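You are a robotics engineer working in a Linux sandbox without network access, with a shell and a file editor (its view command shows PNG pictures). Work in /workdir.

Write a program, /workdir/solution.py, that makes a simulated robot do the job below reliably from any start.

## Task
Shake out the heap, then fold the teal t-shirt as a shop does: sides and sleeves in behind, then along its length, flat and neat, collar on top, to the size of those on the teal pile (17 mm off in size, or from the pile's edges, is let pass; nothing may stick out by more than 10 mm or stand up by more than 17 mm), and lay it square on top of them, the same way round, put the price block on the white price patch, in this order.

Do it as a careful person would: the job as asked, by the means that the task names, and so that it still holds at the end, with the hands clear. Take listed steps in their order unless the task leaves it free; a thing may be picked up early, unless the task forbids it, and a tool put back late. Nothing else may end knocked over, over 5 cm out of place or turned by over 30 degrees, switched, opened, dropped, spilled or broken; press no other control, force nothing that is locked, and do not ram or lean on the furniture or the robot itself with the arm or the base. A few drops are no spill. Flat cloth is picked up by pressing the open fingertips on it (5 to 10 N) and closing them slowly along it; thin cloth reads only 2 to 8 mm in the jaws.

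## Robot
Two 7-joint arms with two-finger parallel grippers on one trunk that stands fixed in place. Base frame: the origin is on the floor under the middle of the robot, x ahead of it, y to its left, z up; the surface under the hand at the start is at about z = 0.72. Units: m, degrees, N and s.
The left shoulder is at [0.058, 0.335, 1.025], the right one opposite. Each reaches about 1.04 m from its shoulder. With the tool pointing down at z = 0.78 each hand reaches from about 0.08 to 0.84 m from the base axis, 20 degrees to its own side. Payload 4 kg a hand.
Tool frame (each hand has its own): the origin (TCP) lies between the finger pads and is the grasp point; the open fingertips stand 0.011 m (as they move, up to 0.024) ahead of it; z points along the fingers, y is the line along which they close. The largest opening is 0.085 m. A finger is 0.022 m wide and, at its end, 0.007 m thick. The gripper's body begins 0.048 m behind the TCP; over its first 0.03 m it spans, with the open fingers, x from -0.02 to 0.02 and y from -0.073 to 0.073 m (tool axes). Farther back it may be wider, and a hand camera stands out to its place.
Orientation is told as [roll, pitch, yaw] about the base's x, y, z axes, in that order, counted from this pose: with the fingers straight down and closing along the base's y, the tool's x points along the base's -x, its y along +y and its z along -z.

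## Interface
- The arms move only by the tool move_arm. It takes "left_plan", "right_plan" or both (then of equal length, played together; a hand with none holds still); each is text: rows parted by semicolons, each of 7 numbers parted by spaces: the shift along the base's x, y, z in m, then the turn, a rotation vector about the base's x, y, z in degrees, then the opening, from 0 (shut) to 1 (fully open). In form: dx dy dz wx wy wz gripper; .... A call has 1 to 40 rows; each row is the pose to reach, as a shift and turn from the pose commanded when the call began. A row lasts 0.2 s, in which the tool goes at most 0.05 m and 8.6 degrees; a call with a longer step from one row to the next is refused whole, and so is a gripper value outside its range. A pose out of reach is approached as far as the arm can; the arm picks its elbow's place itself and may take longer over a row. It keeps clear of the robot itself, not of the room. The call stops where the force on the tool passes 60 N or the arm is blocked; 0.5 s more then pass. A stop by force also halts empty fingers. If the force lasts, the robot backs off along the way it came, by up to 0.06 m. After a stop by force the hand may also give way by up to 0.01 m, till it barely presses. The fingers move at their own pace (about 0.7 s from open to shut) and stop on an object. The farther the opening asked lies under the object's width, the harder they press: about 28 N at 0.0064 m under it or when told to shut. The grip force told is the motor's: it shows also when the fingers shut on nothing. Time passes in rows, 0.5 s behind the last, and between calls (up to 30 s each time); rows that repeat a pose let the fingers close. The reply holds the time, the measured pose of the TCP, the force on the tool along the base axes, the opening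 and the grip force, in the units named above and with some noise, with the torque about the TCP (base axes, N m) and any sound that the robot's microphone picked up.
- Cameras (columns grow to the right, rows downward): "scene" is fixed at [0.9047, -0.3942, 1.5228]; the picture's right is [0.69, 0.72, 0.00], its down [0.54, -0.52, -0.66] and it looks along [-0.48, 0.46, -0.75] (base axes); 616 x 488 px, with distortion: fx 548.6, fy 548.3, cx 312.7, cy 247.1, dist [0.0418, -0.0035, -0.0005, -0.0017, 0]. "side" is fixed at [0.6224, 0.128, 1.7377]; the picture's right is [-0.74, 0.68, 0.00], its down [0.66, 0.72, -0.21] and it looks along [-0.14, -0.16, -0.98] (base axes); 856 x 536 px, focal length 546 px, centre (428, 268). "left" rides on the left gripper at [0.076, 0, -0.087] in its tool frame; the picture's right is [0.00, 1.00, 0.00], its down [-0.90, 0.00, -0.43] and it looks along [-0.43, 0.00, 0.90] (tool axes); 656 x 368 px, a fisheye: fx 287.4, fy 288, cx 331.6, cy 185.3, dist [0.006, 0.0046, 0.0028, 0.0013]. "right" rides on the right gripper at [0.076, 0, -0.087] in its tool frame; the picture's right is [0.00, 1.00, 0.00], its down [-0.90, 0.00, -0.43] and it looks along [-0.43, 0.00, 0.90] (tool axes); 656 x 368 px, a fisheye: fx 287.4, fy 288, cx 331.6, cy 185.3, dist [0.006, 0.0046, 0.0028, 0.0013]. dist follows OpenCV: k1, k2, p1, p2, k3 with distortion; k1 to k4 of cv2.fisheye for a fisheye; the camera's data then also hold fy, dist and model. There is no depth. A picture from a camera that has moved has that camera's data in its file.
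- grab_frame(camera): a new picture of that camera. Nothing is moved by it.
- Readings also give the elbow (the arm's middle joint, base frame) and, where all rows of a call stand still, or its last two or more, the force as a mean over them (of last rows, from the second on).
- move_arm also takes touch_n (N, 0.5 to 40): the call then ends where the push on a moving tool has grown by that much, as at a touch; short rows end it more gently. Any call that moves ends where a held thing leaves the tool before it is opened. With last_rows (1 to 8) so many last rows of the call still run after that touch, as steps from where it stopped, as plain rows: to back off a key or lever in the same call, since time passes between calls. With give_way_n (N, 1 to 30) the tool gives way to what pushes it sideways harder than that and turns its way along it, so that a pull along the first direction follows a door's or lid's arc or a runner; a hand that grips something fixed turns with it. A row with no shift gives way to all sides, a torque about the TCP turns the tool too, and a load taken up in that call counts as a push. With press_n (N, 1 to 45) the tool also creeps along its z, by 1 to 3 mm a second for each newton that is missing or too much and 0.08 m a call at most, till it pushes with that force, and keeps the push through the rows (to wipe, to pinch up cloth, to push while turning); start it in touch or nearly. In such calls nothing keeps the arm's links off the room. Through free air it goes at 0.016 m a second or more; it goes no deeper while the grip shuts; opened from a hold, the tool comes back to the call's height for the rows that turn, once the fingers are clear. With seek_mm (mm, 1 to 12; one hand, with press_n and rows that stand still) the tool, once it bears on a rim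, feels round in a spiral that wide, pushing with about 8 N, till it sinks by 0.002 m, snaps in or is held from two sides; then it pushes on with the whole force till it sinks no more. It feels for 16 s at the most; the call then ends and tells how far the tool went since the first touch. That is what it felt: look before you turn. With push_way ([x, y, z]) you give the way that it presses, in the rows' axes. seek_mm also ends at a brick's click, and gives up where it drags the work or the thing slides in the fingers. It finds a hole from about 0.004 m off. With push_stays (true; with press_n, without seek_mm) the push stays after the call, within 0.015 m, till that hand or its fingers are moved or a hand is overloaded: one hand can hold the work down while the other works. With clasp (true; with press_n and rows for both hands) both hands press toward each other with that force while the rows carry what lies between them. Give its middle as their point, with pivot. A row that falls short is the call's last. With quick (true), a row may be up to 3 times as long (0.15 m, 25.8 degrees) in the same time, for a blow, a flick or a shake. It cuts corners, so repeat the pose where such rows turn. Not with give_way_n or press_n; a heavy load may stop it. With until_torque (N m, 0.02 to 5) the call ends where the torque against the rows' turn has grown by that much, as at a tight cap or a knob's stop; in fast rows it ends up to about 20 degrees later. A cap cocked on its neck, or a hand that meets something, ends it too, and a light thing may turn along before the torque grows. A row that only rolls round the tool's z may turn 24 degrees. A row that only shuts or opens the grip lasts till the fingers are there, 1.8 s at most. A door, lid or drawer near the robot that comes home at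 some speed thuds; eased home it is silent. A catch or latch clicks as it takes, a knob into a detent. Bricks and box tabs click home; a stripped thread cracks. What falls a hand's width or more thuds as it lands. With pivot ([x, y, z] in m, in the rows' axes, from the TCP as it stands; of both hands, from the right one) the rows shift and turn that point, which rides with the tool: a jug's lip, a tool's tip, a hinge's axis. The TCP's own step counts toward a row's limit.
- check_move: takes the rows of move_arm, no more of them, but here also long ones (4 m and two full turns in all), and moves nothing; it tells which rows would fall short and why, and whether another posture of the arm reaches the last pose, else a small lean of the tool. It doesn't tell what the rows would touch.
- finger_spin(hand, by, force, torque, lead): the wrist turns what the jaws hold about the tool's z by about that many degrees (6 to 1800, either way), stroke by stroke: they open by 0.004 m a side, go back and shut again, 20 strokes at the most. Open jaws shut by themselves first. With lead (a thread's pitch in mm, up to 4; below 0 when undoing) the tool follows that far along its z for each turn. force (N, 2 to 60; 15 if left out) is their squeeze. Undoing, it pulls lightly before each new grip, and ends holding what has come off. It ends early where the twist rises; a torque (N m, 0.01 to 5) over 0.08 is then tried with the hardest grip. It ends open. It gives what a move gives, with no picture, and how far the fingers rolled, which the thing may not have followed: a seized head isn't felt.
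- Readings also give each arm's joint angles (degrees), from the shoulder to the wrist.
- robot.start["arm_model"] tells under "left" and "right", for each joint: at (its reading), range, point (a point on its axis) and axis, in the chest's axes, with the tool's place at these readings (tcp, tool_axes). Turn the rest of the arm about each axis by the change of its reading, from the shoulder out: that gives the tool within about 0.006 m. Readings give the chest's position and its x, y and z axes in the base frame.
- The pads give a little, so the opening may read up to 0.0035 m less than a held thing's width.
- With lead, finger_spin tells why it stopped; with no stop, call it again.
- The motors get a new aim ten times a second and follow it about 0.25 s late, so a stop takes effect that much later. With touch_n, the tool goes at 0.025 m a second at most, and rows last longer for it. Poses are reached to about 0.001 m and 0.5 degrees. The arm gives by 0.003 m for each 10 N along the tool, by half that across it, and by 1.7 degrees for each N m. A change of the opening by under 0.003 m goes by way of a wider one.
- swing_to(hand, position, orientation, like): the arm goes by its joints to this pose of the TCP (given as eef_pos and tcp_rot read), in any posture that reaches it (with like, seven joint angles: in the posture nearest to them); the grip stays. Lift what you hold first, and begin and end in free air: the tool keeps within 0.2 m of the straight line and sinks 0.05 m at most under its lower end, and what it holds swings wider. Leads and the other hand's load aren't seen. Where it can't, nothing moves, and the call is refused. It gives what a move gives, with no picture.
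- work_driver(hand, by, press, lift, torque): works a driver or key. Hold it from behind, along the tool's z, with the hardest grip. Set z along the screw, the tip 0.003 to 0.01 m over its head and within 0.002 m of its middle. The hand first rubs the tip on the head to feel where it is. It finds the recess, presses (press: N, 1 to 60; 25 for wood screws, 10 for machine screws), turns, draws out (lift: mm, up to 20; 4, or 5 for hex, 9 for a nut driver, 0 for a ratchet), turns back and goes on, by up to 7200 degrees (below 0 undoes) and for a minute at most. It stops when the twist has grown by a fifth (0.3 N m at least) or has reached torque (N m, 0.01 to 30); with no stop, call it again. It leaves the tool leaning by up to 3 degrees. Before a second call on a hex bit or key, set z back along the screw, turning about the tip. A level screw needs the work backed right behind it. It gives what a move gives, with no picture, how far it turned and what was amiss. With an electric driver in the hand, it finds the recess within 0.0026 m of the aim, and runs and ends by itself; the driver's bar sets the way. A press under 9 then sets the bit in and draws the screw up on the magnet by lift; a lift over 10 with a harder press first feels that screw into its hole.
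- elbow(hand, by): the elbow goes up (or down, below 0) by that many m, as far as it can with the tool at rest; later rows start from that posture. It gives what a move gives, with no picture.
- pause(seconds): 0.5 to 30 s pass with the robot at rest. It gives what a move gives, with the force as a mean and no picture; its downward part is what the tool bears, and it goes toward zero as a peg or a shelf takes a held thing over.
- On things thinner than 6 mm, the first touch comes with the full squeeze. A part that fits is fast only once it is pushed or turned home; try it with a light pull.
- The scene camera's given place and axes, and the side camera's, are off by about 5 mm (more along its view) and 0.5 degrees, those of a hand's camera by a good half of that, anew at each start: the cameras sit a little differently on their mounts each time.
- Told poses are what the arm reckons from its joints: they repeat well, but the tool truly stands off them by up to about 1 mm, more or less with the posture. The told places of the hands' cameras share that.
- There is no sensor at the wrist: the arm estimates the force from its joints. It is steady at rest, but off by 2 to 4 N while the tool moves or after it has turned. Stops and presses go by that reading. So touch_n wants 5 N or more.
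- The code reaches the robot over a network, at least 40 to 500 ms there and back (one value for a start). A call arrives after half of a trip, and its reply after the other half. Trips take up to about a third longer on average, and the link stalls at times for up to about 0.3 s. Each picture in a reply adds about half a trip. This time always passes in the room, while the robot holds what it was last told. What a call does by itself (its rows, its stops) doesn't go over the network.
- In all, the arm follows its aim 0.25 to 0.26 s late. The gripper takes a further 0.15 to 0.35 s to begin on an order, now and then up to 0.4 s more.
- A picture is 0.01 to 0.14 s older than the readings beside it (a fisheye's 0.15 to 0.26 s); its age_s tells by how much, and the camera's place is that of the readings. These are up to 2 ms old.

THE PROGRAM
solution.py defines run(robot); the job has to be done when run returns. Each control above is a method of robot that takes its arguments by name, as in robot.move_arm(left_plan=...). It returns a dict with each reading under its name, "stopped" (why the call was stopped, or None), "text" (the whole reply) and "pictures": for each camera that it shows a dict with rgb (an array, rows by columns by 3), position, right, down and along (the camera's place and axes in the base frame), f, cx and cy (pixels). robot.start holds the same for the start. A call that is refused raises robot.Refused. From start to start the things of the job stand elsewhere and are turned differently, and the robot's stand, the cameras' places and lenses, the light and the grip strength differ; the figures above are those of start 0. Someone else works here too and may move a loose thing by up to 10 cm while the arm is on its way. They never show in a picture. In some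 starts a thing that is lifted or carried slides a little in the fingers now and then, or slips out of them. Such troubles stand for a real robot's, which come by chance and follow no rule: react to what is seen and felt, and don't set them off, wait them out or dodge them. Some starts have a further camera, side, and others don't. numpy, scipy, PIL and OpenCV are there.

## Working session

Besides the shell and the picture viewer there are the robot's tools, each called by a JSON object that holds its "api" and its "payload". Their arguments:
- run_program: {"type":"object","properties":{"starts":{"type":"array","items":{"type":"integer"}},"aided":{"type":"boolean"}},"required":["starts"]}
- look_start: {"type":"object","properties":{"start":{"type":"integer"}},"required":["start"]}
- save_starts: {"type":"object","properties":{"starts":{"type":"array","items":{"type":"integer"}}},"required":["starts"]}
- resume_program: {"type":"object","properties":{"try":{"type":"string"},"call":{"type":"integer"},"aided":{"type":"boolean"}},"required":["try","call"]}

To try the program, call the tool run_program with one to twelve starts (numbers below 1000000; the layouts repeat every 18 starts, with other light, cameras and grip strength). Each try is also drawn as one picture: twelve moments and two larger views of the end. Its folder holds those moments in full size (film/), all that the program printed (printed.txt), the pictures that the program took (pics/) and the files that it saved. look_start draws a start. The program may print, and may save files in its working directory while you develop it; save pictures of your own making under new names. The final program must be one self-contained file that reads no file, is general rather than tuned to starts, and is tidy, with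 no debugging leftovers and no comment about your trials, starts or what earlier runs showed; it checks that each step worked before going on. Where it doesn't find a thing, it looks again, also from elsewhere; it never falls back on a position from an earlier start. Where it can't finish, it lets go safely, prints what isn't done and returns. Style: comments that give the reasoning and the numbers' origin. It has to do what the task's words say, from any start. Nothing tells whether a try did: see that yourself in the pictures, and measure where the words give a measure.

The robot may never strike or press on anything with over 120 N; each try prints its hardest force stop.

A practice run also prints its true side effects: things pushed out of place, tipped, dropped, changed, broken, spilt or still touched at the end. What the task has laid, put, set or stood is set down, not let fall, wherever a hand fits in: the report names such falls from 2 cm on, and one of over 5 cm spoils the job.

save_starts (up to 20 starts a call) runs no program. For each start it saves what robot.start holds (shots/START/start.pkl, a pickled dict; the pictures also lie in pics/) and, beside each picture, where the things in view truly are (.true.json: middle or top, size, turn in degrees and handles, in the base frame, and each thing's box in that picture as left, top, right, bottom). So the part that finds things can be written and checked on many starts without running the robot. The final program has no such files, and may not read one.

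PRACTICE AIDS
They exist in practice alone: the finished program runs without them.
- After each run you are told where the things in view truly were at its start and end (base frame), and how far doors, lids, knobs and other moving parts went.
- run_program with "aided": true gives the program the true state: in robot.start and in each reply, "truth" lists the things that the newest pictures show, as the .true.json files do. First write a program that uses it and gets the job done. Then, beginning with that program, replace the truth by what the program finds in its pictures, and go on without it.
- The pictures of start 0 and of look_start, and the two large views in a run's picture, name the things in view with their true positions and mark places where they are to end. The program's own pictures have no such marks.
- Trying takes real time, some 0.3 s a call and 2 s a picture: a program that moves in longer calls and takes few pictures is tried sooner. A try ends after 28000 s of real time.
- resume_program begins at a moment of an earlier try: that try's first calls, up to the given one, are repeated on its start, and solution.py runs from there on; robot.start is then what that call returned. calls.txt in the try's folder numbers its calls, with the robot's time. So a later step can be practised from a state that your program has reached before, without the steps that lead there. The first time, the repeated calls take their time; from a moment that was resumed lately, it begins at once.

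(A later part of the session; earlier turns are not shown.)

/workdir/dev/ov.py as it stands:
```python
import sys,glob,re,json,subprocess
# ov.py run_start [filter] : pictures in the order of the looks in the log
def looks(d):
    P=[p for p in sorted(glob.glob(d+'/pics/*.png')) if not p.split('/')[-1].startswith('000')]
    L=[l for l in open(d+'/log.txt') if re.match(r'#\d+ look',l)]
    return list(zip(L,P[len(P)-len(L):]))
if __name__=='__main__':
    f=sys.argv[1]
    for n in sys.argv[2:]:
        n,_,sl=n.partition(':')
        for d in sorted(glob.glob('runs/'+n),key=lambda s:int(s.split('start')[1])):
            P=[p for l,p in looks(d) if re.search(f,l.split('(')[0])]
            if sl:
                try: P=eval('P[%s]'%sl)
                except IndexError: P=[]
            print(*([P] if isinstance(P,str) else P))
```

```bash
cd /workdir; cat dev/sl.sh; cat dev/pm.py; python3 dev/pm.py 041; for d in runs/041_*; do echo $d; grep -E "^packet|PRINT" $d/log.txt | cut -c1-200; done
```

```text
#!/bin/bash
# short log
for d in "$@"; do echo "== $d"; grep -av "^#" $d/log.txt | grep -av "^t:\|^left_\|^right_\|^  \|^Trace\|^tip\|^label\|^$" | cut -c1-170 | tr '\n' '|' | sed 's/|cloth/\ncloth/g; s/|body/\nbody/g' | sed -E 's/([0-9]\.[0-9]{3})[0-9]+/\1/g'; echo; done
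import sys,glob,re,json; sys.path.insert(0,'/workdir/dev')
from cam import load
from ov import looks
exec(open('/workdir/src/a_motion.py').read()+open('/workdir/src/b_see.py').read())
# pm.py run... : the last stereo pair of each run in the pile's frame, with the pile's true outline (red) and 17 mm round it
o=[]
for a in sys.argv[1:]:
  a,_,k=a.partition(':')
  for d in sorted(glob.glob('runs/'+a+('' if 'start' in a else '*')),key=lambda s:int(s.split('start')[1])):
    log=open(d+'/log.txt').read()
    if 'fold_onto_pile' not in log and '/pat' not in log and ' pat' not in log: continue
    P=[p for l,p in looks(d) if 'finish' in l or 'meas' in l]; P=P[:len(P)+2*int(k or 0)][-2:]; pics=[load(p) for p in P]
    if len(P)<2: continue
    m=re.findall(r'pile \[ *([-\d.]+) +([-\d.]+) *\] ([-\d.]+)',log)[-1]; fr=Frame((float(m[0]),float(m[1])),float(m[2]))
    z=0.771+0.010; g=patch_of(fr,0.29,0.26)
    V=[sample(p,level(MAP,z)) for p in pics]; M=[max(teal_parts(v),key=lambda m:at_places(m*1.0,g).sum()) for v in V]; c=Cloth(V[0],M[0]&M[1]); rim=fr.local(c.rim)
    top=re.findall(r"'top', ([\d.]+)",log)
    print(d[5:],'ends',(np.array([rim[:,0].min(),rim[:,0].max()])*1000).round(),'edges',[(c.edges(fr,x)*1000).round().astype(int).tolist() for x in (-0.08,-0.03,0.03,0.06,0.085)],'W',round(np.ptp(rim[:,1])*1000),'print',(fr.local(c.print_place)*1000).round() if c.print_share else '','top',top[-1:] )
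    im=np.mean([sample(p,level(g,z+0.008)) for p in pics[:1]],0); im[:,:130]=sample(pics[1],level(g,z+0.008))[:,:130]; im=np.clip(im*150/np.median(im[...,1]),0,255).astype(np.uint8)[::-1,::-1,::-1].copy()
    cv2.rectangle(im,(130-94,145-114),(130+94,145+114),(0,0,255),1)
    H=relief(pics,g,np.arange(0.75,0.83,0.001))[::-1,::-1]-0.771; h=cv2.applyColorMap(np.clip((H+0.005)/0.055*255,0,255).astype(np.uint8),cv2.COLORMAP_TURBO); h[at_places(c.mask*1.0,g)[::-1,::-1]<0.5]=0
    im=cv2.resize(im,None,fx=1.25,fy=1.25,interpolation=cv2.INTER_CUBIC); h=cv2.resize(h,(150,167)); h=np.pad(h,((0,im.shape[0]-167),(0,0),(0,0))); cv2.putText(h,d[5:].replace('start',''),(2,200),0,0.55,(255,255,255)); o.append(np.hstack([im,h]))
n=min(4,len(o)); o+=[o[0]*0]*(-len(o)%n)
cv2.imwrite('/workdir/pics/m.png',np.vstack([np.hstack(o[i:i+n]) for i in range(0,len(o),n)]))
runs/041_start38
packet [[4.0, 8.0], [1.0, 2.0]] [27. 27. 32. 38. 38.] 1.03 [(0.07, 1)] []
packet [[6.0, 5.0], [-0.0, 3.0]] [25. 26. 29. 31. 32.] 1.0 [] []
runs/041_start41
PRINT Setback: the right hand holds nothing
packet [[1.0, 2.0], [7.0, 8.0]] [18. 19. 25. 34. 36.] 0.98 [(0.02, -1), (0.07, -1)] [[-0.004, 0.065], [-0.04, 0.068]]
packet [[4.0, 9.0], [4.0, -0.0]] [18. 19. 23. 29. 31.] 0.96 [(0.02, 1), (0.07, 1)] []
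packet [[3.0, -5.0], [4.0, -0.0]] [18. 19. 23. 31. 35.] 0.96 [] [[0.038, 0.068], [-0.001, 0.068]]
packet [[3.0, 4.0], [3.0, -0.0]] [16. 17. 22. 26. 28.] 0.97 [] []
runs/041_start43
packet [[-0.0, -3.0], [3.0, -3.0]] [22. 23. 29. 42. 43.] 1.03 [] [[0.019, -0.059], [0.004, -0.023], [0.049, -0.038]]
packet [[0.0, -1.0], [3.0, -2.0]] [22. 23. 27. 35. 36.] 1.01 [] [[0.007, -0.029]]
packet [[0.0, -1.0], [3.0, -2.0]] [22. 22. 27. 34. 35.] 1.01 [] [[0.01, -0.059]]
packet [[0.0, -1.0], [3.0, -2.0]] [21. 22. 26. 33. 34.] 1.01 [] []
runs/041_start44
PRINT Setback: the right hand holds nothing
packet [[2.0, -1.0], [2.0, 5.0]] [22. 23. 30. 35. 37.] 1.04 [] []
packet [[3.0, 3.0], [2.0, 5.0]] [19. 19. 24. 28. 29.] 1.02 [] []
runs/041_start45
packet [[7.0, 11.0], [0.0, -6.0]] [30. 31. 35. 40. 42.] 1.04 [(0.02, 1), (0.07, 1)] []
packet [[7.0, 9.0], [-1.0, -5.0]] [29. 29. 32. 36. 38.] 1.03 [(0.02, 1), (0.07, 1)] []
packet [[7.0, 2.0], [-1.0, -6.0]] [30. 31. 34. 40. 43.] 1.03 [] [[0.054, 0.068]]
packet [[7.0, 8.0], [-2.0, -5.0]] [29. 30. 32. 36. 37.] 1.04 [(0.02, 1), (0.07, 1)] []
packet [[7.0, -4.0], [-2.0, -5.0]] [30. 31. 33. 43. 45.] 1.03 [] [[0.051, 0.062], [0.015, 0.062]]
runs/041_start46
packet [[-1.0, 20.0], [-2.0, -0.0]] [26. 27. 33. 53. 57.] 0.98 [(0.02, 1), (0.07, 1)] [[0.017, 0.066], [-0.037, 0.066], [-0.079, 0.069], [0.056, 0.069]]
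packet [[0.0, 17.0], [-2.0, 0.0]] [23. 25. 29. 42. 43.] 0.97 [(0.02, 1), (0.07, 1)] [[0.011, 0.069], [-0.067, 0.069], [-0.031, 0.069], [0.047, 0.069]]
packet [[-0.0, 13.0], [-2.0, 0.0]] [24. 25. 29. 38. 41.] 0.99 [(0.02, 1), (0.07, 1)] [[-0.07, 0.069], [0.026, 0.069], [-0.01, 0.069]]
packet [[0.0, 12.0], [-3.0, -3.0]] [26. 26. 29. 38. 40.] 1.0 [(-0.03, 1), (0.02, 1), (0.07, 1)] [[0.047, 0.069], [-0.091, 0.069], [-0.031, 0.069]]
packet [[0.0, 9.0], [-3.0, -2.0]] [26. 26. 31. 38. 42.] 1.0 [(0.02, 1), (0.07, 1)] [[0.032, 0.069]]
runs/041_start47
packet [[-6.0, 2.0], [-0.0, 13.0]] [21. 24. 32. 45. 46.] 0.98 [(-0.03, -1), (0.02, -1), (0.07, -1)] [[0.045, 0.052], [0.009, 0.031], [-0.03, 0.025], [0.012, -0.014], [0.012, 0.067]]
packet [[-2.0, 4.0], [-1.0, 6.0]] [17. 20. 28. 38. 39.] 0.95 [] [[0.015, 0.04], [-0.018, 0.025], [0.048, 0.058]]
packet [[-2.0, 4.0], [-1.0, 6.0]] [17. 19. 27. 35. 37.] 0.97 [] [[-0.033, 0.031], [0.024, 0.052]]
packet [[-3.0, 5.0], [-1.0, 6.0]] [18. 20. 27. 36. 36.] 0.97 [] [[0.009, 0.046], [-0.027, 0.037], [0.045, 0.052]]
packet [[-2.0, 6.0], [-1.0, 6.0]] [20. 20. 27. 35. 36.] 0.97 [] [[-0.015, 0.04], [0.021, 0.037]]
runs/041_start48
packet [[5.0, -0.0], [-2.0, 15.0]] [17. 19. 29. 38. 39.] 1.04 [(-0.03, -1), (0.02, -1), (0.07, -1)] [[0.005, 0.008], [0.026, -0.022]]
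packet [[2.0, 8.0], [-3.0, 1.0]] [15. 17. 24. 31. 32.] 1.0 [(0.02, 1), (0.07, 1)] []
packet [[4.0, 0.0], [-3.0, 1.0]] [15. 17. 25. 32. 35.] 1.0 [] [[0.035, 0.068], [0.026, -0.004]]
packet [[3.0, 5.0], [-4.0, 1.0]] [16. 17. 25. 31. 32.] 1.0 [] []
runs/041_start49
packet [[5.0, 0.0], [-1.0, -1.0]] [24. 25. 30. 40. 43.] 1.03 [] [[0.024, 0.028], [0.015, 0.064]]
packet [[4.0, 2.0], [-2.0, -2.0]] [24. 24. 27. 34. 36.] 1.01 [] [[0.021, 0.031], [-0.039, 0.031]]
packet [[4.0, 2.0], [-2.0, -2.0]] [23. 24. 27. 33. 35.] 1.02 [] [[0.021, 0.043]]
packet [[4.0, 3.0], [-2.0, -2.0]] [24. 25. 28. 35. 37.] 1.02 [] [[0.021, 0.031]]
packet [[4.0, 3.0], [-2.0, -2.0]] [23. 23. 26. 34. 35.] 1.02 [] [[0.018, 0.043]]
runs/041_start50
packet [[3.0, 1.0], [1.0, 7.0]] [15. 16. 22. 31. 36.] 0.99 [(0.02, -1), (0.07, -1)] [[-0.057, 0.066], [-0.018, 0.066], [0.033, 0.063]]
packet [[6.0, 5.0], [-2.0, -4.0]] [13. 15. 20. 26. 29.] 0.93 [] [[-0.057, 0.066]]
packet [[5.0, 6.0], [-3.0, -4.0]] [15. 16. 20. 27. 29.] 0.93 [] [[0.045, -0.021]]
packet [[6.0, 6.0], [-3.0, -4.0]] [15. 16. 20. 25. 26.] 0.94 [] []
runs/041_start52
packet [[4.0, 7.0], [3.0, -6.0]] [23. 25. 29. 39. 40.] 0.94 [] [[0.013, 0.058], [-0.023, 0.052], [0.046, 0.043]]
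packet [[7.0, 7.0], [1.0, -6.0]] [20. 21. 25. 32. 34.] 0.92 [] [[0.01, 0.067]]
packet [[7.0, 7.0], [1.0, -6.0]] [19. 20. 25. 31. 33.] 0.94 [] []
runs/041_start54
packet [[3.0, -1.0], [5.0, 3.0]] [19. 22. 29. 35. 36.] 1.05 [] []
packet [[4.0, -1.0], [3.0, 4.0]] [16. 18. 22. 28. 30.] 1.01 [] []Traceback (most recent call last):
  File "/workdir/dev/pm.py", line 15, in <module>
    z=0.771+0.010; g=patch_of(fr,0.29,0.26)
                     ^^^^^^^^
NameError: name 'patch_of' is not defined. Did you mean: 'patch_in'?
```

View /workdir/pics/m.png

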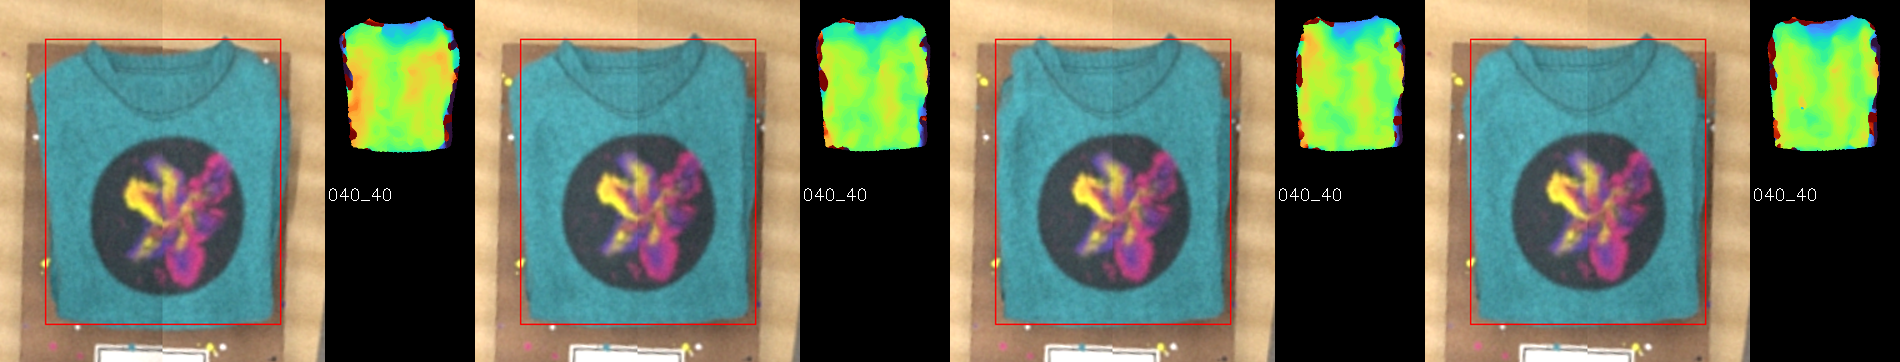

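```bash
cd /workdir; grep -n -A5 "def patch_of" src_before_tidy/*.py; sed -i 's/g=patch_of(fr,0.29,0.26)/g=fr.world(np.moveaxis(np.mgrid[-145:145,-130:130]*0.001,0,-1))/' dev/pm.py; python3 dev/pm.py 041
```

```text
src_before_tidy/b_see.py:248:def patch_of(frame, length, width):
src_before_tidy/b_see.py-249-    """A grid of places that covers a rectangle round a frame's origin."""
src_before_tidy/b_see.py-250-    return frame.world(np.moveaxis(np.mgrid[-length / 2:length / 2:CELL, -width / 2:width / 2:CELL], 0, -1))
src_before_tidy/b_see.py-251-
src_before_tidy/b_see.py-252-
src_before_tidy/b_see.py-253-def pile_outline(pictures, z):
041_start38 ends [-116.  122.] edges [[88, -93], [90, -94], [95, -97], [100, -97], [95, -95]] W 197 print [-31.  -6.] top []
041_start41 ends [-117.  116.] edges [[90, -87], [90, -88], [94, -90], [97, -92], [96, -89]] W 189 print [-24.  -0.] top []
041_start43 ends [-117.  115.] edges [[87, -85], [88, -90], [91, -91], [92, -90], [91, -88]] W 183 print [-30.   2.] top []
041_start44 ends [-117.  120.] edges [[87, -90], [88, -96], [92, -98], [96, -97], [96, -96]] W 195 print [-21.  -4.] top []
041_start45 ends [-115.  122.] edges [[85, -87], [89, -87], [88, -87], [88, -86], [84, -85]] W 176 print [-25.   1.] top []
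041_start46 ends [-114.  117.] edges [[92, -90], [94, -91], [103, -93], [101, -93], [95, -90]] W 196 print [-26.  -8.] top []
041_start47 ends [-115.  113.] edges [[86, -94], [91, -96], [98, -98], [99, -100], [95, -90]] W 200 print [-25.  -4.] top []
041_start48 ends [-111.  117.] edges [[89, -88], [92, -89], [97, -93], [96, -93], [95, -92]] W 191 print [-24.   5.] top []
041_start49 ends [-113.  120.] edges [[88, -86], [89, -89], [93, -91], [96, -92], [97, -90]] W 189 print [-22.  -6.] top []
041_start50 ends [-110.  118.] edges [[83, -86], [87, -86], [94, -85], [98, -87], [95, -83]] W 185 print [-16.  -5.] top []
041_start52 ends [-115.  121.] edges [[89, -88], [89, -88], [98, -86], [101, -87], [99, -82]] W 189 print [-26.  -8.] top []
041_start54 ends [-117.  118.] edges [[85, -88], [85, -91], [89, -95], [90, -96], [91, -96]] W 188 print [-22.  -6.] top []
```

View /workdir/pics/m.png

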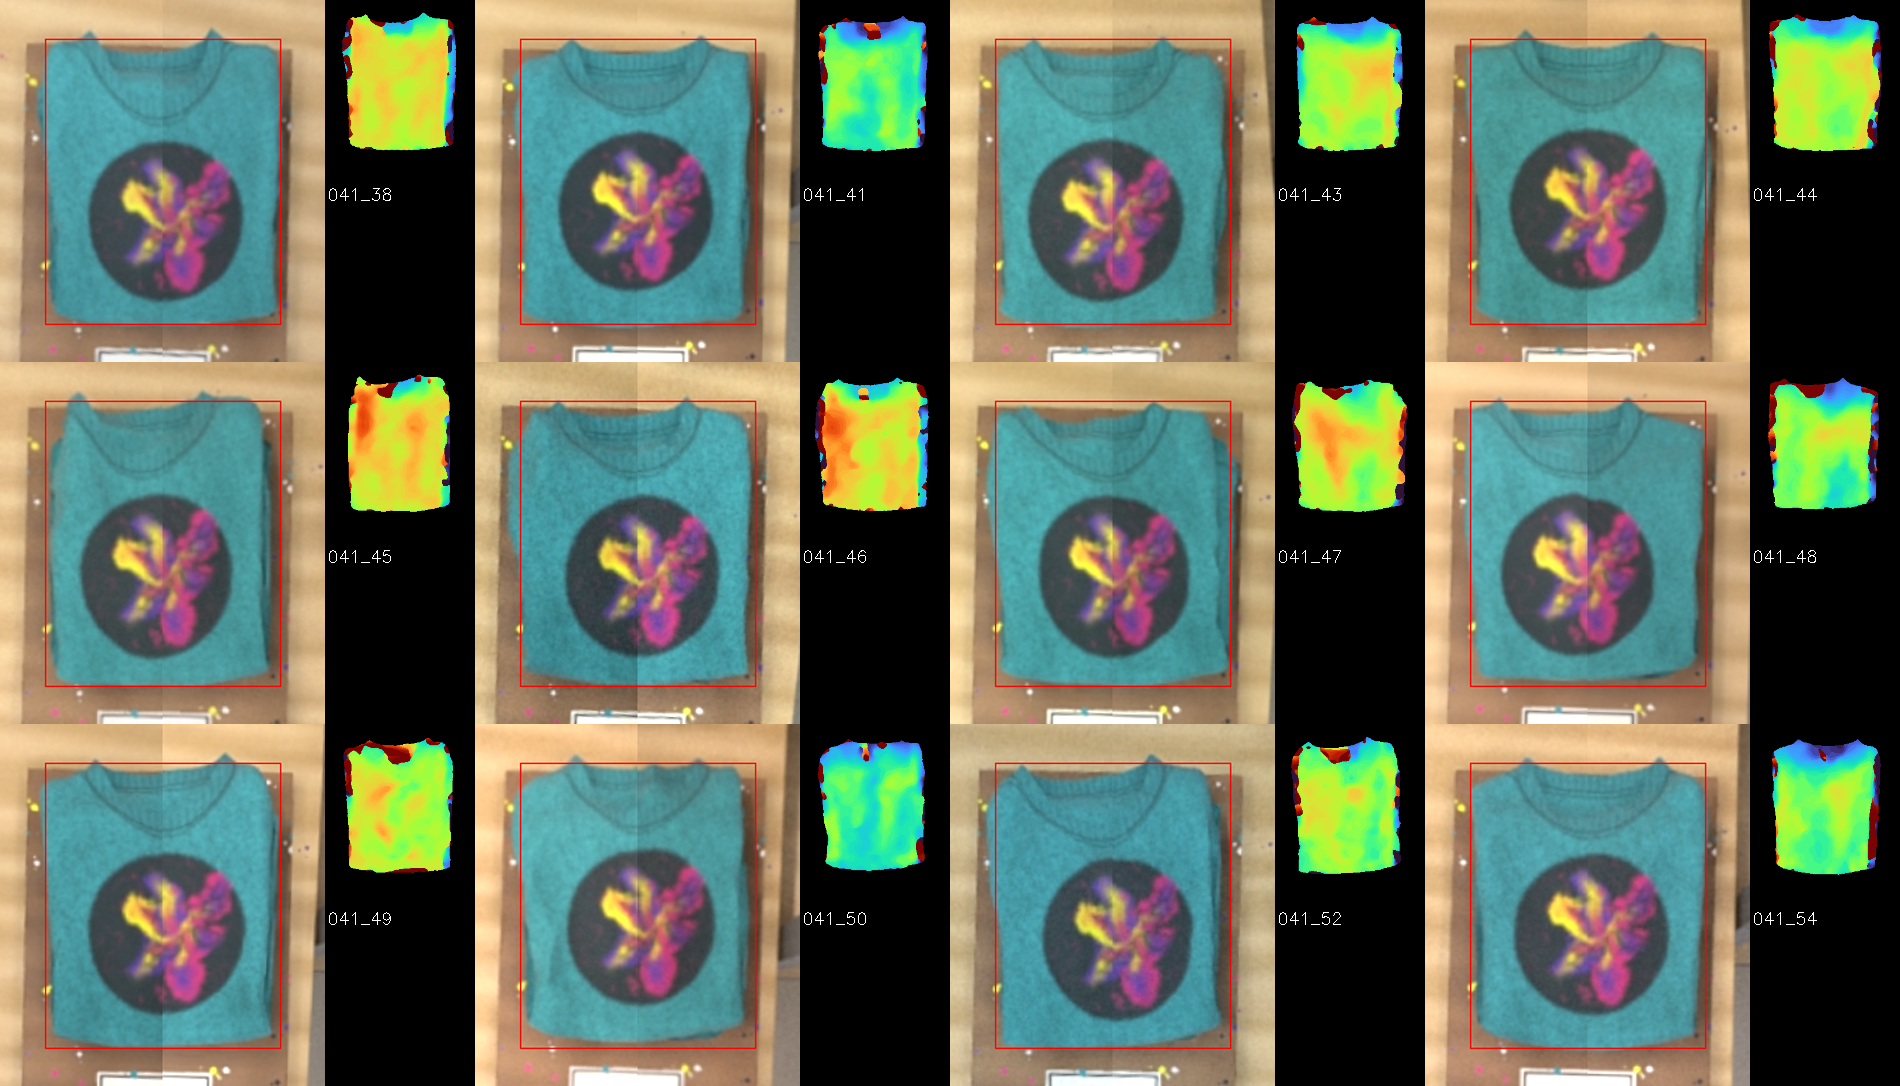

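```bash
cd /workdir; dev/sl.sh runs/041_start{45,46,47,48,52,41,44,54} | cut -c1-420; python3 dev/tv.py 6 $(python3 dev/stg.py 041 1); cat dev/stg.py; cat dev/tv.py
```

```text
== runs/041_start45
pile [ 0.751 -0.237] 0.0 [0.228 0.182]|top 0.766
cloth 25451 0.0|fit [ 0.725 -0.176] 79 0.49 False|corner [0.742 0.034] 0.29 0.35|span 0.449
cloth 95416 0.0|fit [0.518 0.043] 24 0.99 False|corner [ 0.883 -0.056] 0.31 0.37|span 0.488
cloth 99329 0.41|fit [0.514 0.085] 16 1.0 True
cloth 133335 0.88|open? [0.526 0.099] 0.5 0.435 [0.317 0.317 0.317] [ 0.194 -0.157]
body 0.88 [0.526 0.099] 0.5 0.435 0.267 [[159, -158], [158, -159], [158, -158], [194, -155], [174, -139]]|tuck [4.0, 3.3]
body 0.9 [0.531 0.063] 13.7 0.46 0.273 [[135, -115], [120, -129], [101, -147], [80, -167], [60, -151]]|first [0.077 0.079]|tuck [2.6, 2.3]|again [2.6, 3.3]|pile [ 0.752 -0.237] 0.0 [0.229 0.182]
body 1.01 [0.528 0.095] 1.9 0.438 0.271 [[90, -95], [89, -86], [86, -82], [84, -81], [83, -84]]|fold [0.706 0.103] 1.4 0.045|cross [6.9, 5.3]|packet [[7.0, 11.0], [0.0, -6.0]] [30. 31. 35. 40. 42.] 1.04 [(0.02, 1), (0.07, 1)] []|packet [[7.0, 9.0], [-1.0, -5.0]] [29. 29. 32. 36. 38.] 1.03 [(0.02, 1), (0.07, 1)] []|packet [[7.0, 2.0], [-1.0, -6.0]] [30. 31. 34. 40. 43.] 1.03 [] [[0.054, 0.068]]|packet [[7.0, 8.0], [-2
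== runs/041_start46
pile [ 0.783 -0.228] 6.2 [0.229 0.185]|top 0.769
cloth 26519 0.0|fit [ 0.494 -0.092] 45 0.51 False|corner [0.749 0.243] 0.29 0.35|span 0.459
cloth 80824 0.0|fit [0.457 0.092] 11 1.0 False|corner [0.871 0.12 ] 0.35 0.35|span 0.445
cloth 86882 0.0|fit [0.725 0.339] -102 0.46 False|corner [ 0.779 -0.07 ] 0.28 0.35|span 0.484
cloth 100691 0.28|fit [0.619 0.33 ] -63 0.93 True|corner [0.975 0.177] 0.31 0.37|span 0.482
cloth 91173 0.91|fit [0.493 0.094] 11 0.96 True
cloth 128887 0.92|open? [0.522 0.115] -1.0 0.441 [0.306 0.302 0.297] [ 0.151 -0.195]
body 0.92 [0.522 0.115] -1.0 0.441 0.277 [[153, -153], [151, -151], [149, -148], [150, -205], [131, -161]]|tuck [4.0, 4.0]
body 0.94 [0.527 0.089] 6.3 0.448 0.277 [[124, -115], [117, -121], [107, -129], [94, -224], [87, -150]]|first [0.09  0.088]|tuck [3.6, 2.8]|pile [ 0.784 -0.228] 6.1 [0.23  0.185]
body 0.95 [0.535 0.116] 2.1 0.449 0.272 [[93, -94], [91, -92], [87, -92], [83, -89], [77, -92]]|fold [0.713 0.12 ] 0.8 0.05|cross [5.2, 4.8]|packet [[-1.0, 20.0], [-2.0, -0.0]] [26. 27. 33. 53. 57.] 0.98 [(0.02, 1), (0.07, 1)] [[0.017, 0.066], [-0.037, 0.066], [-0.079, 0.069], [0.056, 0.069]]|packet [[0.0, 17.0], [-2.0, 0.0]] [23. 25. 29. 42. 43.] 0.97 [(0.02, 1), (0.07, 1)] [[0.011, 0.069], [-0.067, 0.069], [-0.031,
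== runs/041_start47
pile [ 0.776 -0.239] 3.5 [0.227 0.184]|top 0.770
cloth 26037 0.0|fit [0.516 0.355] -43 0.49 False|corner [0.744 0.03 ] 0.28 0.35|span 0.476
cloth 79557 0.0|fit [0.485 0.085] 16 0.96 False|corner [ 0.837 -0.066] 0.31 0.37|span 0.484
cloth 94360 0.74|fit [0.502 0.094] 13 0.92 True
cloth 131386 0.93|open? [0.523 0.11 ] -0.4 0.446 [0.316 0.313 0.309] [ 0.166 -0.179]
body 0.93 [0.523 0.11 ] -0.4 0.446 0.274 [[158, -158], [157, -156], [156, -152], [163, -187], [135, -149]]|tuck [4.1, 3.2]
body 0.91 [0.529 0.081] 7.5 0.451 0.277 [[127, -118], [120, -123], [105, -132], [92, -189], [83, -148]]|first [0.088 0.09 ]|tuck [4.1, 4.1]|pile [ 0.776 -0.238] 3.0 [0.228 0.184]
body 0.92 [0.535 0.107] 0.0 0.445 0.274 [[94, -94], [94, -93], [95, -88], [89, -84], [82, -84]]|fold [0.714 0.111] -1.2 0.052|cross [6.5, 4.8]|packet [[-6.0, 2.0], [-0.0, 13.0]] [21. 24. 32. 45. 46.] 0.98 [(-0.03, -1), (0.02, -1), (0.07, -1)] [[0.045, 0.052], [0.009, 0.031], [-0.03, 0.025], [0.012, -0.014], [0.0|packet [[-2.0, 4.0], [-1.0, 6.0]] [17. 20. 28. 38. 39.] 0.95 [] [[0.015, 0.04], [-0.018, 0.025], [0.048, 0
== runs/041_start48
pile [ 0.752 -0.238] 2.1 [0.224 0.182]|top 0.767
cloth 27047 0.0|fit [ 0.52  -0.117] 52 0.54 False|corner [0.755 0.242] 0.3 0.35|span 0.473
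cloth 82451 0.0|fit [0.47  0.106] 12 1.0 False|corner [ 0.807 -0.076] 0.29 0.37|span 0.480
cloth 103740 0.55|fit [0.52  0.075] 17 0.93 True
cloth 131691 0.95|open? [0.527 0.105] -0.4 0.444 [0.305 0.3   0.294] [ 0.183 -0.193]
body 0.95 [0.527 0.105] -0.4 0.444 0.264 [[153, -152], [150, -150], [145, -149], [182, -201], [146, -149]]|tuck [4.5, 1.9]|again [4.5, 3.5]
body 0.99 [0.53  0.083] 6.1 0.457 0.268 [[122, -110], [114, -120], [106, -131], [93, -221], [82, -145]]|first [0.082 0.085]|tuck [3.2, 3.5]|pile [ 0.753 -0.237] 2.0 [0.225 0.182]
body 1.0 [0.523 0.11 ] 1.3 0.437 0.274 [[91, -92], [89, -89], [87, -90], [82, -88], [77, -90]]|fold [0.706 0.112] 0.1 0.049|cross [6.1, 6.1]|packet [[5.0, -0.0], [-2.0, 15.0]] [17. 19. 29. 38. 39.] 1.04 [(-0.03, -1), (0.02, -1), (0.07, -1)] [[0.005, 0.008], [0.026, -0.022]]|packet [[2.0, 8.0], [-3.0, 1.0]] [15. 17. 24. 31. 32.] 1.0 [(0.02, 1), (0.07, 1)] []|packet [[4.0, 0.0], [-3.0, 1.0]] [15. 17. 25. 32. 35.] 1.0 [
== runs/041_start52
pile [ 0.767 -0.234] -1.8 [0.226 0.183]|top 0.768
cloth 26623 0.0|fit [ 0.491 -0.086] 44 0.49 False|corner [0.75  0.244] 0.3 0.35|span 0.488
cloth 85396 0.0|fit [0.479 0.117] 11 0.96 False|corner [ 0.813 -0.069] 0.31 0.37|span 0.478
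cloth 97475 0.47|fit [0.512 0.08 ] 17 0.99 True
cloth 129299 0.91|open? [0.53 0.11] -1.4 0.441 [0.312 0.312 0.311] [ 0.194 -0.162]
body 0.91 [0.53 0.11] -1.4 0.441 0.266 [[156, -156], [156, -157], [154, -157], [191, -160], [138, -135]]|tuck [4.2, 3.0]
body 0.97 [0.537 0.083] 5.2 0.466 0.265 [[132, -123], [121, -128], [110, -138], [98, -154], [90, -132]]|first [0.09  0.095]|tuck [4.2, 3.4]|pile [ 0.767 -0.234] -1.7 [0.227 0.184]
body 0.95 [0.532 0.107] -1.2 0.441 0.268 [[90, -93], [89, -86], [90, -85], [86, -82], [84, -79]]|fold [0.714 0.106] -1.0 0.048|cross [6.8, 4.6]|packet [[4.0, 7.0], [3.0, -6.0]] [23. 25. 29. 39. 40.] 0.94 [] [[0.013, 0.058], [-0.023, 0.052], [0.046, 0.043]]|packet [[7.0, 7.0], [1.0, -6.0]] [20. 21. 25. 32. 34.] 0.92 [] [[0.01, 0.067]]|packet [[7.0, 7.0], [1.0, -6.0]] [19. 20. 25. 31. 33.] 0.94 [] []|
== runs/041_start41
pile [ 0.744 -0.249] 2.4 [0.224 0.182]|top 0.766
cloth 26401 0.0|fit [ 0.492 -0.087] 45 0.55 False|corner [0.75  0.244] 0.29 0.35|span 0.480|PRINT Setback: the right hand holds nothing
cloth 30899 0.0|fit [ 0.64  -0.221] 77 0.62 False|corner [0.801 0.168] 0.32 0.35|span 0.434
cloth 99825 0.0|fit [1.021 0.036] 162 0.42 False|corner [ 0.861 -0.074] 0.25 0.35|span 0.489
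cloth 82412 0.21|fit [0.613 0.363] -71 0.9 True|corner [0.938 0.161] 0.29 0.37|span 0.492
cloth 61977 0.4|fit [ 0.882 -0.171] 121 0.66 False|corner [0.653 0.207] 0.22 0.35|span 0.277
cloth 49879 0.08|fit [ 0.968 -0.093] 156 0.59 False|corner [0.849 0.177] 0.25 0.35|span 0.485
cloth 58935 0.17|fit [0.599 0.382] -77 0.46 False|corner [0.835 0.052] 0.3 0.35|span 0.475
cloth 82930 0.15|fit [0.638 0.352] -72 0.94 True|corner [0.963 0.149] 0.3 0.37|span 0.470
cloth 103080 0.13|fit [0.88  0.322] -115 0.42 False|corner [0.983 0.173] 0.27 0.35|span 0.499
cloth 87922 0.17|fit [0.618 0.362] -68 0.86 True|corner [0.959 0.174] 0.29 0.37|span 0.489
cloth 92271 0.93|fit [0.49  0.109] 11 1.0 True
cloth 128349 0.93|open? [0.527 0.097] 1.3 0.436 [0.317 0.315 0.314] [ 0.153 -0.168]
body 0.93 [0.527 0.097] 1.3 0.436 0.271 [[160, -158], [157, -158], [153, -160], [159, -167], [136, -142]]|tuck [3.3, 2.6]
body 0.96 [0.533 0.064] 13.0 0.464 0.274 [[135, -116], [120, -129], [103, -149], [81, -174], [63, -147]]|first [0.078 0.085]|tuck [3.6, 2.6]|pile [ 0.746 -0.248] 1.5 [0.225 0.183]
body 0.93 [0.522 0.109] -0.2 0.433 0.274 [[88, -93], [86, -85], [87, -82], [85, -80], [85, -82]]|fold [0.703 0.111] -0.3 0.045|cross [5.3, 6.3]|packet [[1.0, 2.0], [7.0, 8.0]] [18. 19. 25. 34. 36.] 0.98 [(0.02, -1), (0.07, -1)] [[-0.004, 0.065], [-0.04, 0.068]]|packet [[4.0, 9.0], [4.0, -0.0]] [18. 19. 23. 29. 31.] 0.96 [(0.02, 1), (0.07, 1)] []|packet [[3.0, -5.0], [4.0, -0.0]] [18. 19. 23. 31. 35.] 0.96 [] [[0.038,
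== runs/041_start44
pile [ 0.776 -0.24 ] -2.3 [0.226 0.184]|top 0.770
cloth 26320 0.0|fit [0.515 0.351] -43 0.48 False|corner [0.744 0.03 ] 0.29 0.35|span 0.477
cloth 79364 0.0|fit [0.486 0.083] 18 0.99 False|corner [ 0.84  -0.061] 0.31 0.37|span 0.475
cloth 64261 0.0|fit [0.592 0.352] -78 0.46 False|corner [0.85  0.025] 0.29 0.35|span 0.481
cloth 77155 0.0|fit [0.663 0.37 ] -90 0.63 False|corner [0.903 0.069] 0.27 0.35|span 0.496|PRINT Setback: the right hand holds nothing
cloth 30601 0.0|fit [ 0.64  -0.221] 79 0.65 False|corner [0.828 0.117] 0.22 0.35|span 0.481
cloth 51400 0.0|fit [0.495 0.338] -52 0.68 False|corner [0.802 0.048] 0.28 0.35|span 0.515
cloth 95841 0.2|fit [0.631 0.347] -69 1.0 True|corner [0.975 0.153] 0.27 0.37|span 0.485
cloth 90630 0.84|fit [0.485 0.088] 12 0.93 True
cloth 134902 0.95|open? [0.529 0.102] 0.7 0.447 [0.319 0.318 0.317] [ 0.152 -0.202]
body 0.95 [0.529 0.102] 0.7 0.447 0.267 [[159, -160], [159, -159], [158, -158], [151, -199], [117, -174]]|tuck [3.2, 4.1]
body 0.98 [0.533 0.069] 7.6 0.462 0.272 [[127, -116], [119, -124], [109, -135], [98, -186], [90, -152]]|first [0.085 0.085]|tuck [4.1, 2.7]|pile [ 0.776 -0.24 ] -2.3 [0.226 0.183]
body 1.02 [0.521 0.103] 1.7 0.434 0.275 [[93, -93], [90, -90], [88, -85], [85, -82], [83, -83]]|fold [0.701 0.11 ] 1.3 0.047|cross [5.1, 5.9]|packet [[2.0, -1.0], [2.0, 5.0]] [22. 23. 30. 35. 37.] 1.04 [] []|packet [[3.0, 3.0], [2.0, 5.0]] [19. 19. 24. 28. 29.] 1.02 [] []|
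== runs/041_start54
pile [ 0.745 -0.253] 1.2 [0.223 0.182]|top 0.768
cloth 29644 0.02|fit [ 0.619 -0.149] 60 0.55 False|corner [0.799 0.032] 0.31 0.35|span 0.469
cloth 104425 0.48|fit [0.859 0.345] -108 0.46 False|corner [0.981 0.202] 0.27 0.35|span 0.503
cloth 84841 0.0|fit [0.639 0.365] -74 1.0 False|corner [0.956 0.149] 0.29 0.37|span 0.481
cloth 104856 0.0|fit [0.543 0.175] -16 0.54 False|corner [0.987 0.179] 0.27 0.35|span 0.500
cloth 85514 0.0|fit [0.632 0.358] -69 0.94 False|corner [0.97  0.168] 0.28 0.37|span 0.495
cloth 45403 0.0|fit [0.383 0.264] -3 0.79 False|corner [0.757 0.41 ] 0.18 0.45|span 0.513
cloth 67838 0.0|fit [0.431 0.219] -7 0.94 False|corner [ 0.691 -0.055] 0.32 0.37|span 0.489
cloth 104455 0.88|fit [0.519 0.098] 16 1.0 True
cloth 132496 0.94|open? [0.528 0.103] -0.5 0.44 [0.323 0.322 0.321] [ 0.166 -0.161]
body 0.94 [0.528 0.103] -0.5 0.44 0.265 [[161, -162], [161, -161], [160, -159], [165, -161], [153, -136]]|tuck [5.1, 2.4]|again [5.1, 4.1]
body 0.97 [0.527 0.068] 12.0 0.462 0.269 [[136, -120], [122, -132], [101, -151], [77, -169], [58, -155]]|first [0.08  0.087]|tuck [2.7, 3.5]|pile [ 0.745 -0.253] 1.2 [0.224 0.182]
body 0.97 [0.516 0.113] -0.7 0.431 0.273 [[90, -95], [88, -88], [87, -84], [84, -80], [82, -80]]|fold [0.699 0.112] -0.5 0.045|cross [6.5, 5.1]|packet [[3.0, -1.0], [5.0, 3.0]] [19. 22. 29. 35. 36.] 1.05 [] []|packet [[4.0, -1.0], [3.0, 4.0]] [16. 18. 22. 28. 30.] 1.01 [] []|
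import sys,glob,re; sys.path.insert(0,'/workdir/dev')
from ov import looks
# stg.py run : open lay, after first tuck, strip
for d in sorted(glob.glob('runs/'+sys.argv[1]+'*'),key=lambda s:int(s.split('start')[1])):
    L=[(l,p) for l,p in looks(d) if 'see_shirt' in l]
    for i,(l,p) in enumerate(L):
        if 'fold_sides' in l and i+1<len(L): print(*[L[i+int(k)][1] for k in sys.argv[2:] or (-1,0,1)])
import sys,glob; sys.path.insert(0,'/workdir/dev')
from cam import *
# tv.py cols files...   (prefix r: raw)
o=[]; k=dict(x0=0.46,x1=1.02,y0=-0.15,y1=0.45,res=0.00125); cols=int(sys.argv[1])
for f in sys.argv[2:]:
    if f.startswith('r:'):
        im=cv2.imread(f[2:])[...,::-1]; h,w=im.shape[:2]; s=max(448/h,480/w)*0.85; im=cv2.resize(im,None,fx=s,fy=s,interpolation=cv2.INTER_CUBIC); x=(im.shape[1]-480)//2; im=im[:448,max(x,0):max(x,0)+480]; im=np.pad(im,((0,448-im.shape[0]),(0,480-im.shape[1]),(0,0))).copy()
    elif f.startswith('p:'):
        kk=dict(x0=0.6,x1=0.936,y0=-0.42,y1=-0.06,res=0.00075); im=grid(top(load(f[2:]),z=0.78,**kk),**kk)[:448,:480].copy()
    else: im=grid(top(load(f),z=0.725,**k),**k)[:448,:480].copy()
    cv2.putText(im,f.replace('runs/','').replace('pics/','').replace('.png',''),(60,440),0,0.45,(255,255,255)); o.append(im)
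o+=[o[0]*0]*(-len(o)%cols)
cv2.imwrite('/workdir/pics/m.png',np.vstack([np.hstack(o[i:i+cols]) for i in range(0,len(o),cols)])[...,::-1])
im=cv2.imread('/workdir/pics/m.png'); s=min(1,1900/im.shape[1],1300/im.shape[0]); cv2.imwrite('/workdir/pics/m.png',cv2.resize(im,None,fx=s,fy=s,interpolation=cv2.INTER_AREA))
```

View /workdir/pics/m.png

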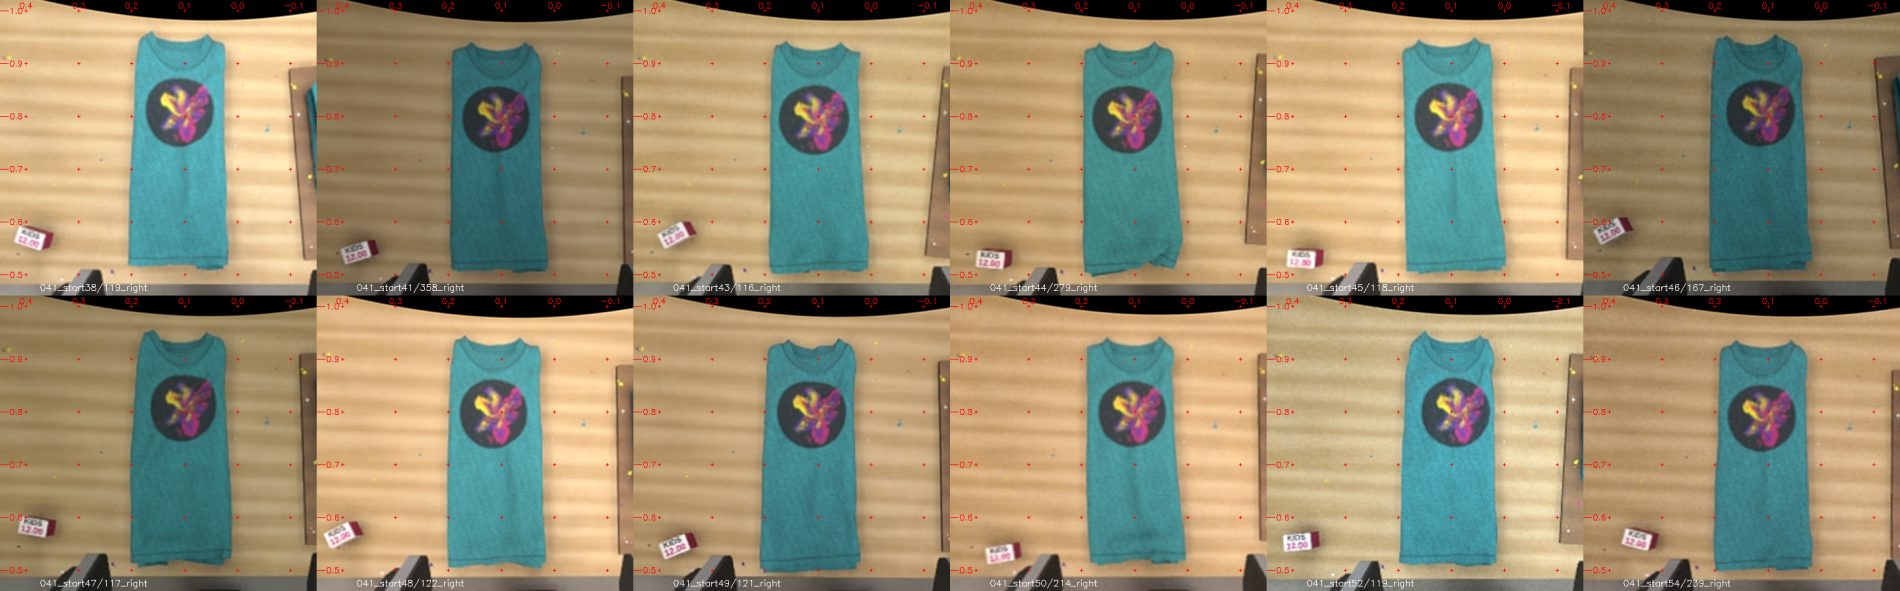

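```bash
cd /workdir; sed -i "s/P=P\[:len(P)+2\*int(k or 0)\]\[-2:\]/P=P[:2] if k=='f' else P[:len(P)+2*int(k or 0)][-2:]/" dev/pm.py; python3 dev/pm.py 041:f
```

```text
041_start38 ends [-118.  120.] edges [[86, -90], [89, -93], [95, -96], [100, -96], [98, -93]] W 199 print [-33.  -6.] top []
041_start41 ends [-121.  114.] edges [[87, -87], [88, -90], [91, -97], [95, -100], [92, -99]] W 196 print [-27.  -5.] top []
041_start43 ends [-118.  115.] edges [[87, -84], [87, -89], [88, -90], [90, -90], [89, -86]] W 181 print [-32.   0.] top []
041_start44 ends [-118.  118.] edges [[85, -91], [86, -96], [89, -99], [92, -98], [92, -97]] W 191 print [-22.  -6.] top []
041_start45 ends [-117.  121.] edges [[85, -87], [89, -86], [99, -86], [102, -85], [104, -83]] W 191 print [-29.   1.] top []
041_start46 ends [-116.  115.] edges [[87, -93], [91, -94], [101, -95], [112, -95], [113, -91]] W 209 print [-28. -14.] top []
041_start47 ends [-116.  110.] edges [[84, -95], [88, -99], [94, -107], [95, -106], [87, -99]] W 203 print [-31. -14.] top []
041_start48 ends [-112.  118.] edges [[85, -91], [87, -98], [92, -105], [90, -108], [86, -101]] W 201 print [-27.  -2.] top []
041_start49 ends [-114.  121.] edges [[87, -88], [88, -90], [91, -92], [93, -93], [94, -90]] W 187 print [-24.  -8.] top []
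041_start50 ends [-114.  116.] edges [[82, -84], [81, -88], [89, -97], [93, -99], [88, -98]] W 192 print [-21. -10.] top []
041_start52 ends [-118.  119.] edges [[88, -86], [87, -85], [97, -87], [101, -85], [98, -82]] W 188 print [-30. -11.] top []
041_start54 ends [-118.  117.] edges [[83, -86], [85, -90], [88, -93], [90, -95], [91, -94]] W 187 print [-23.  -6.] top []
```

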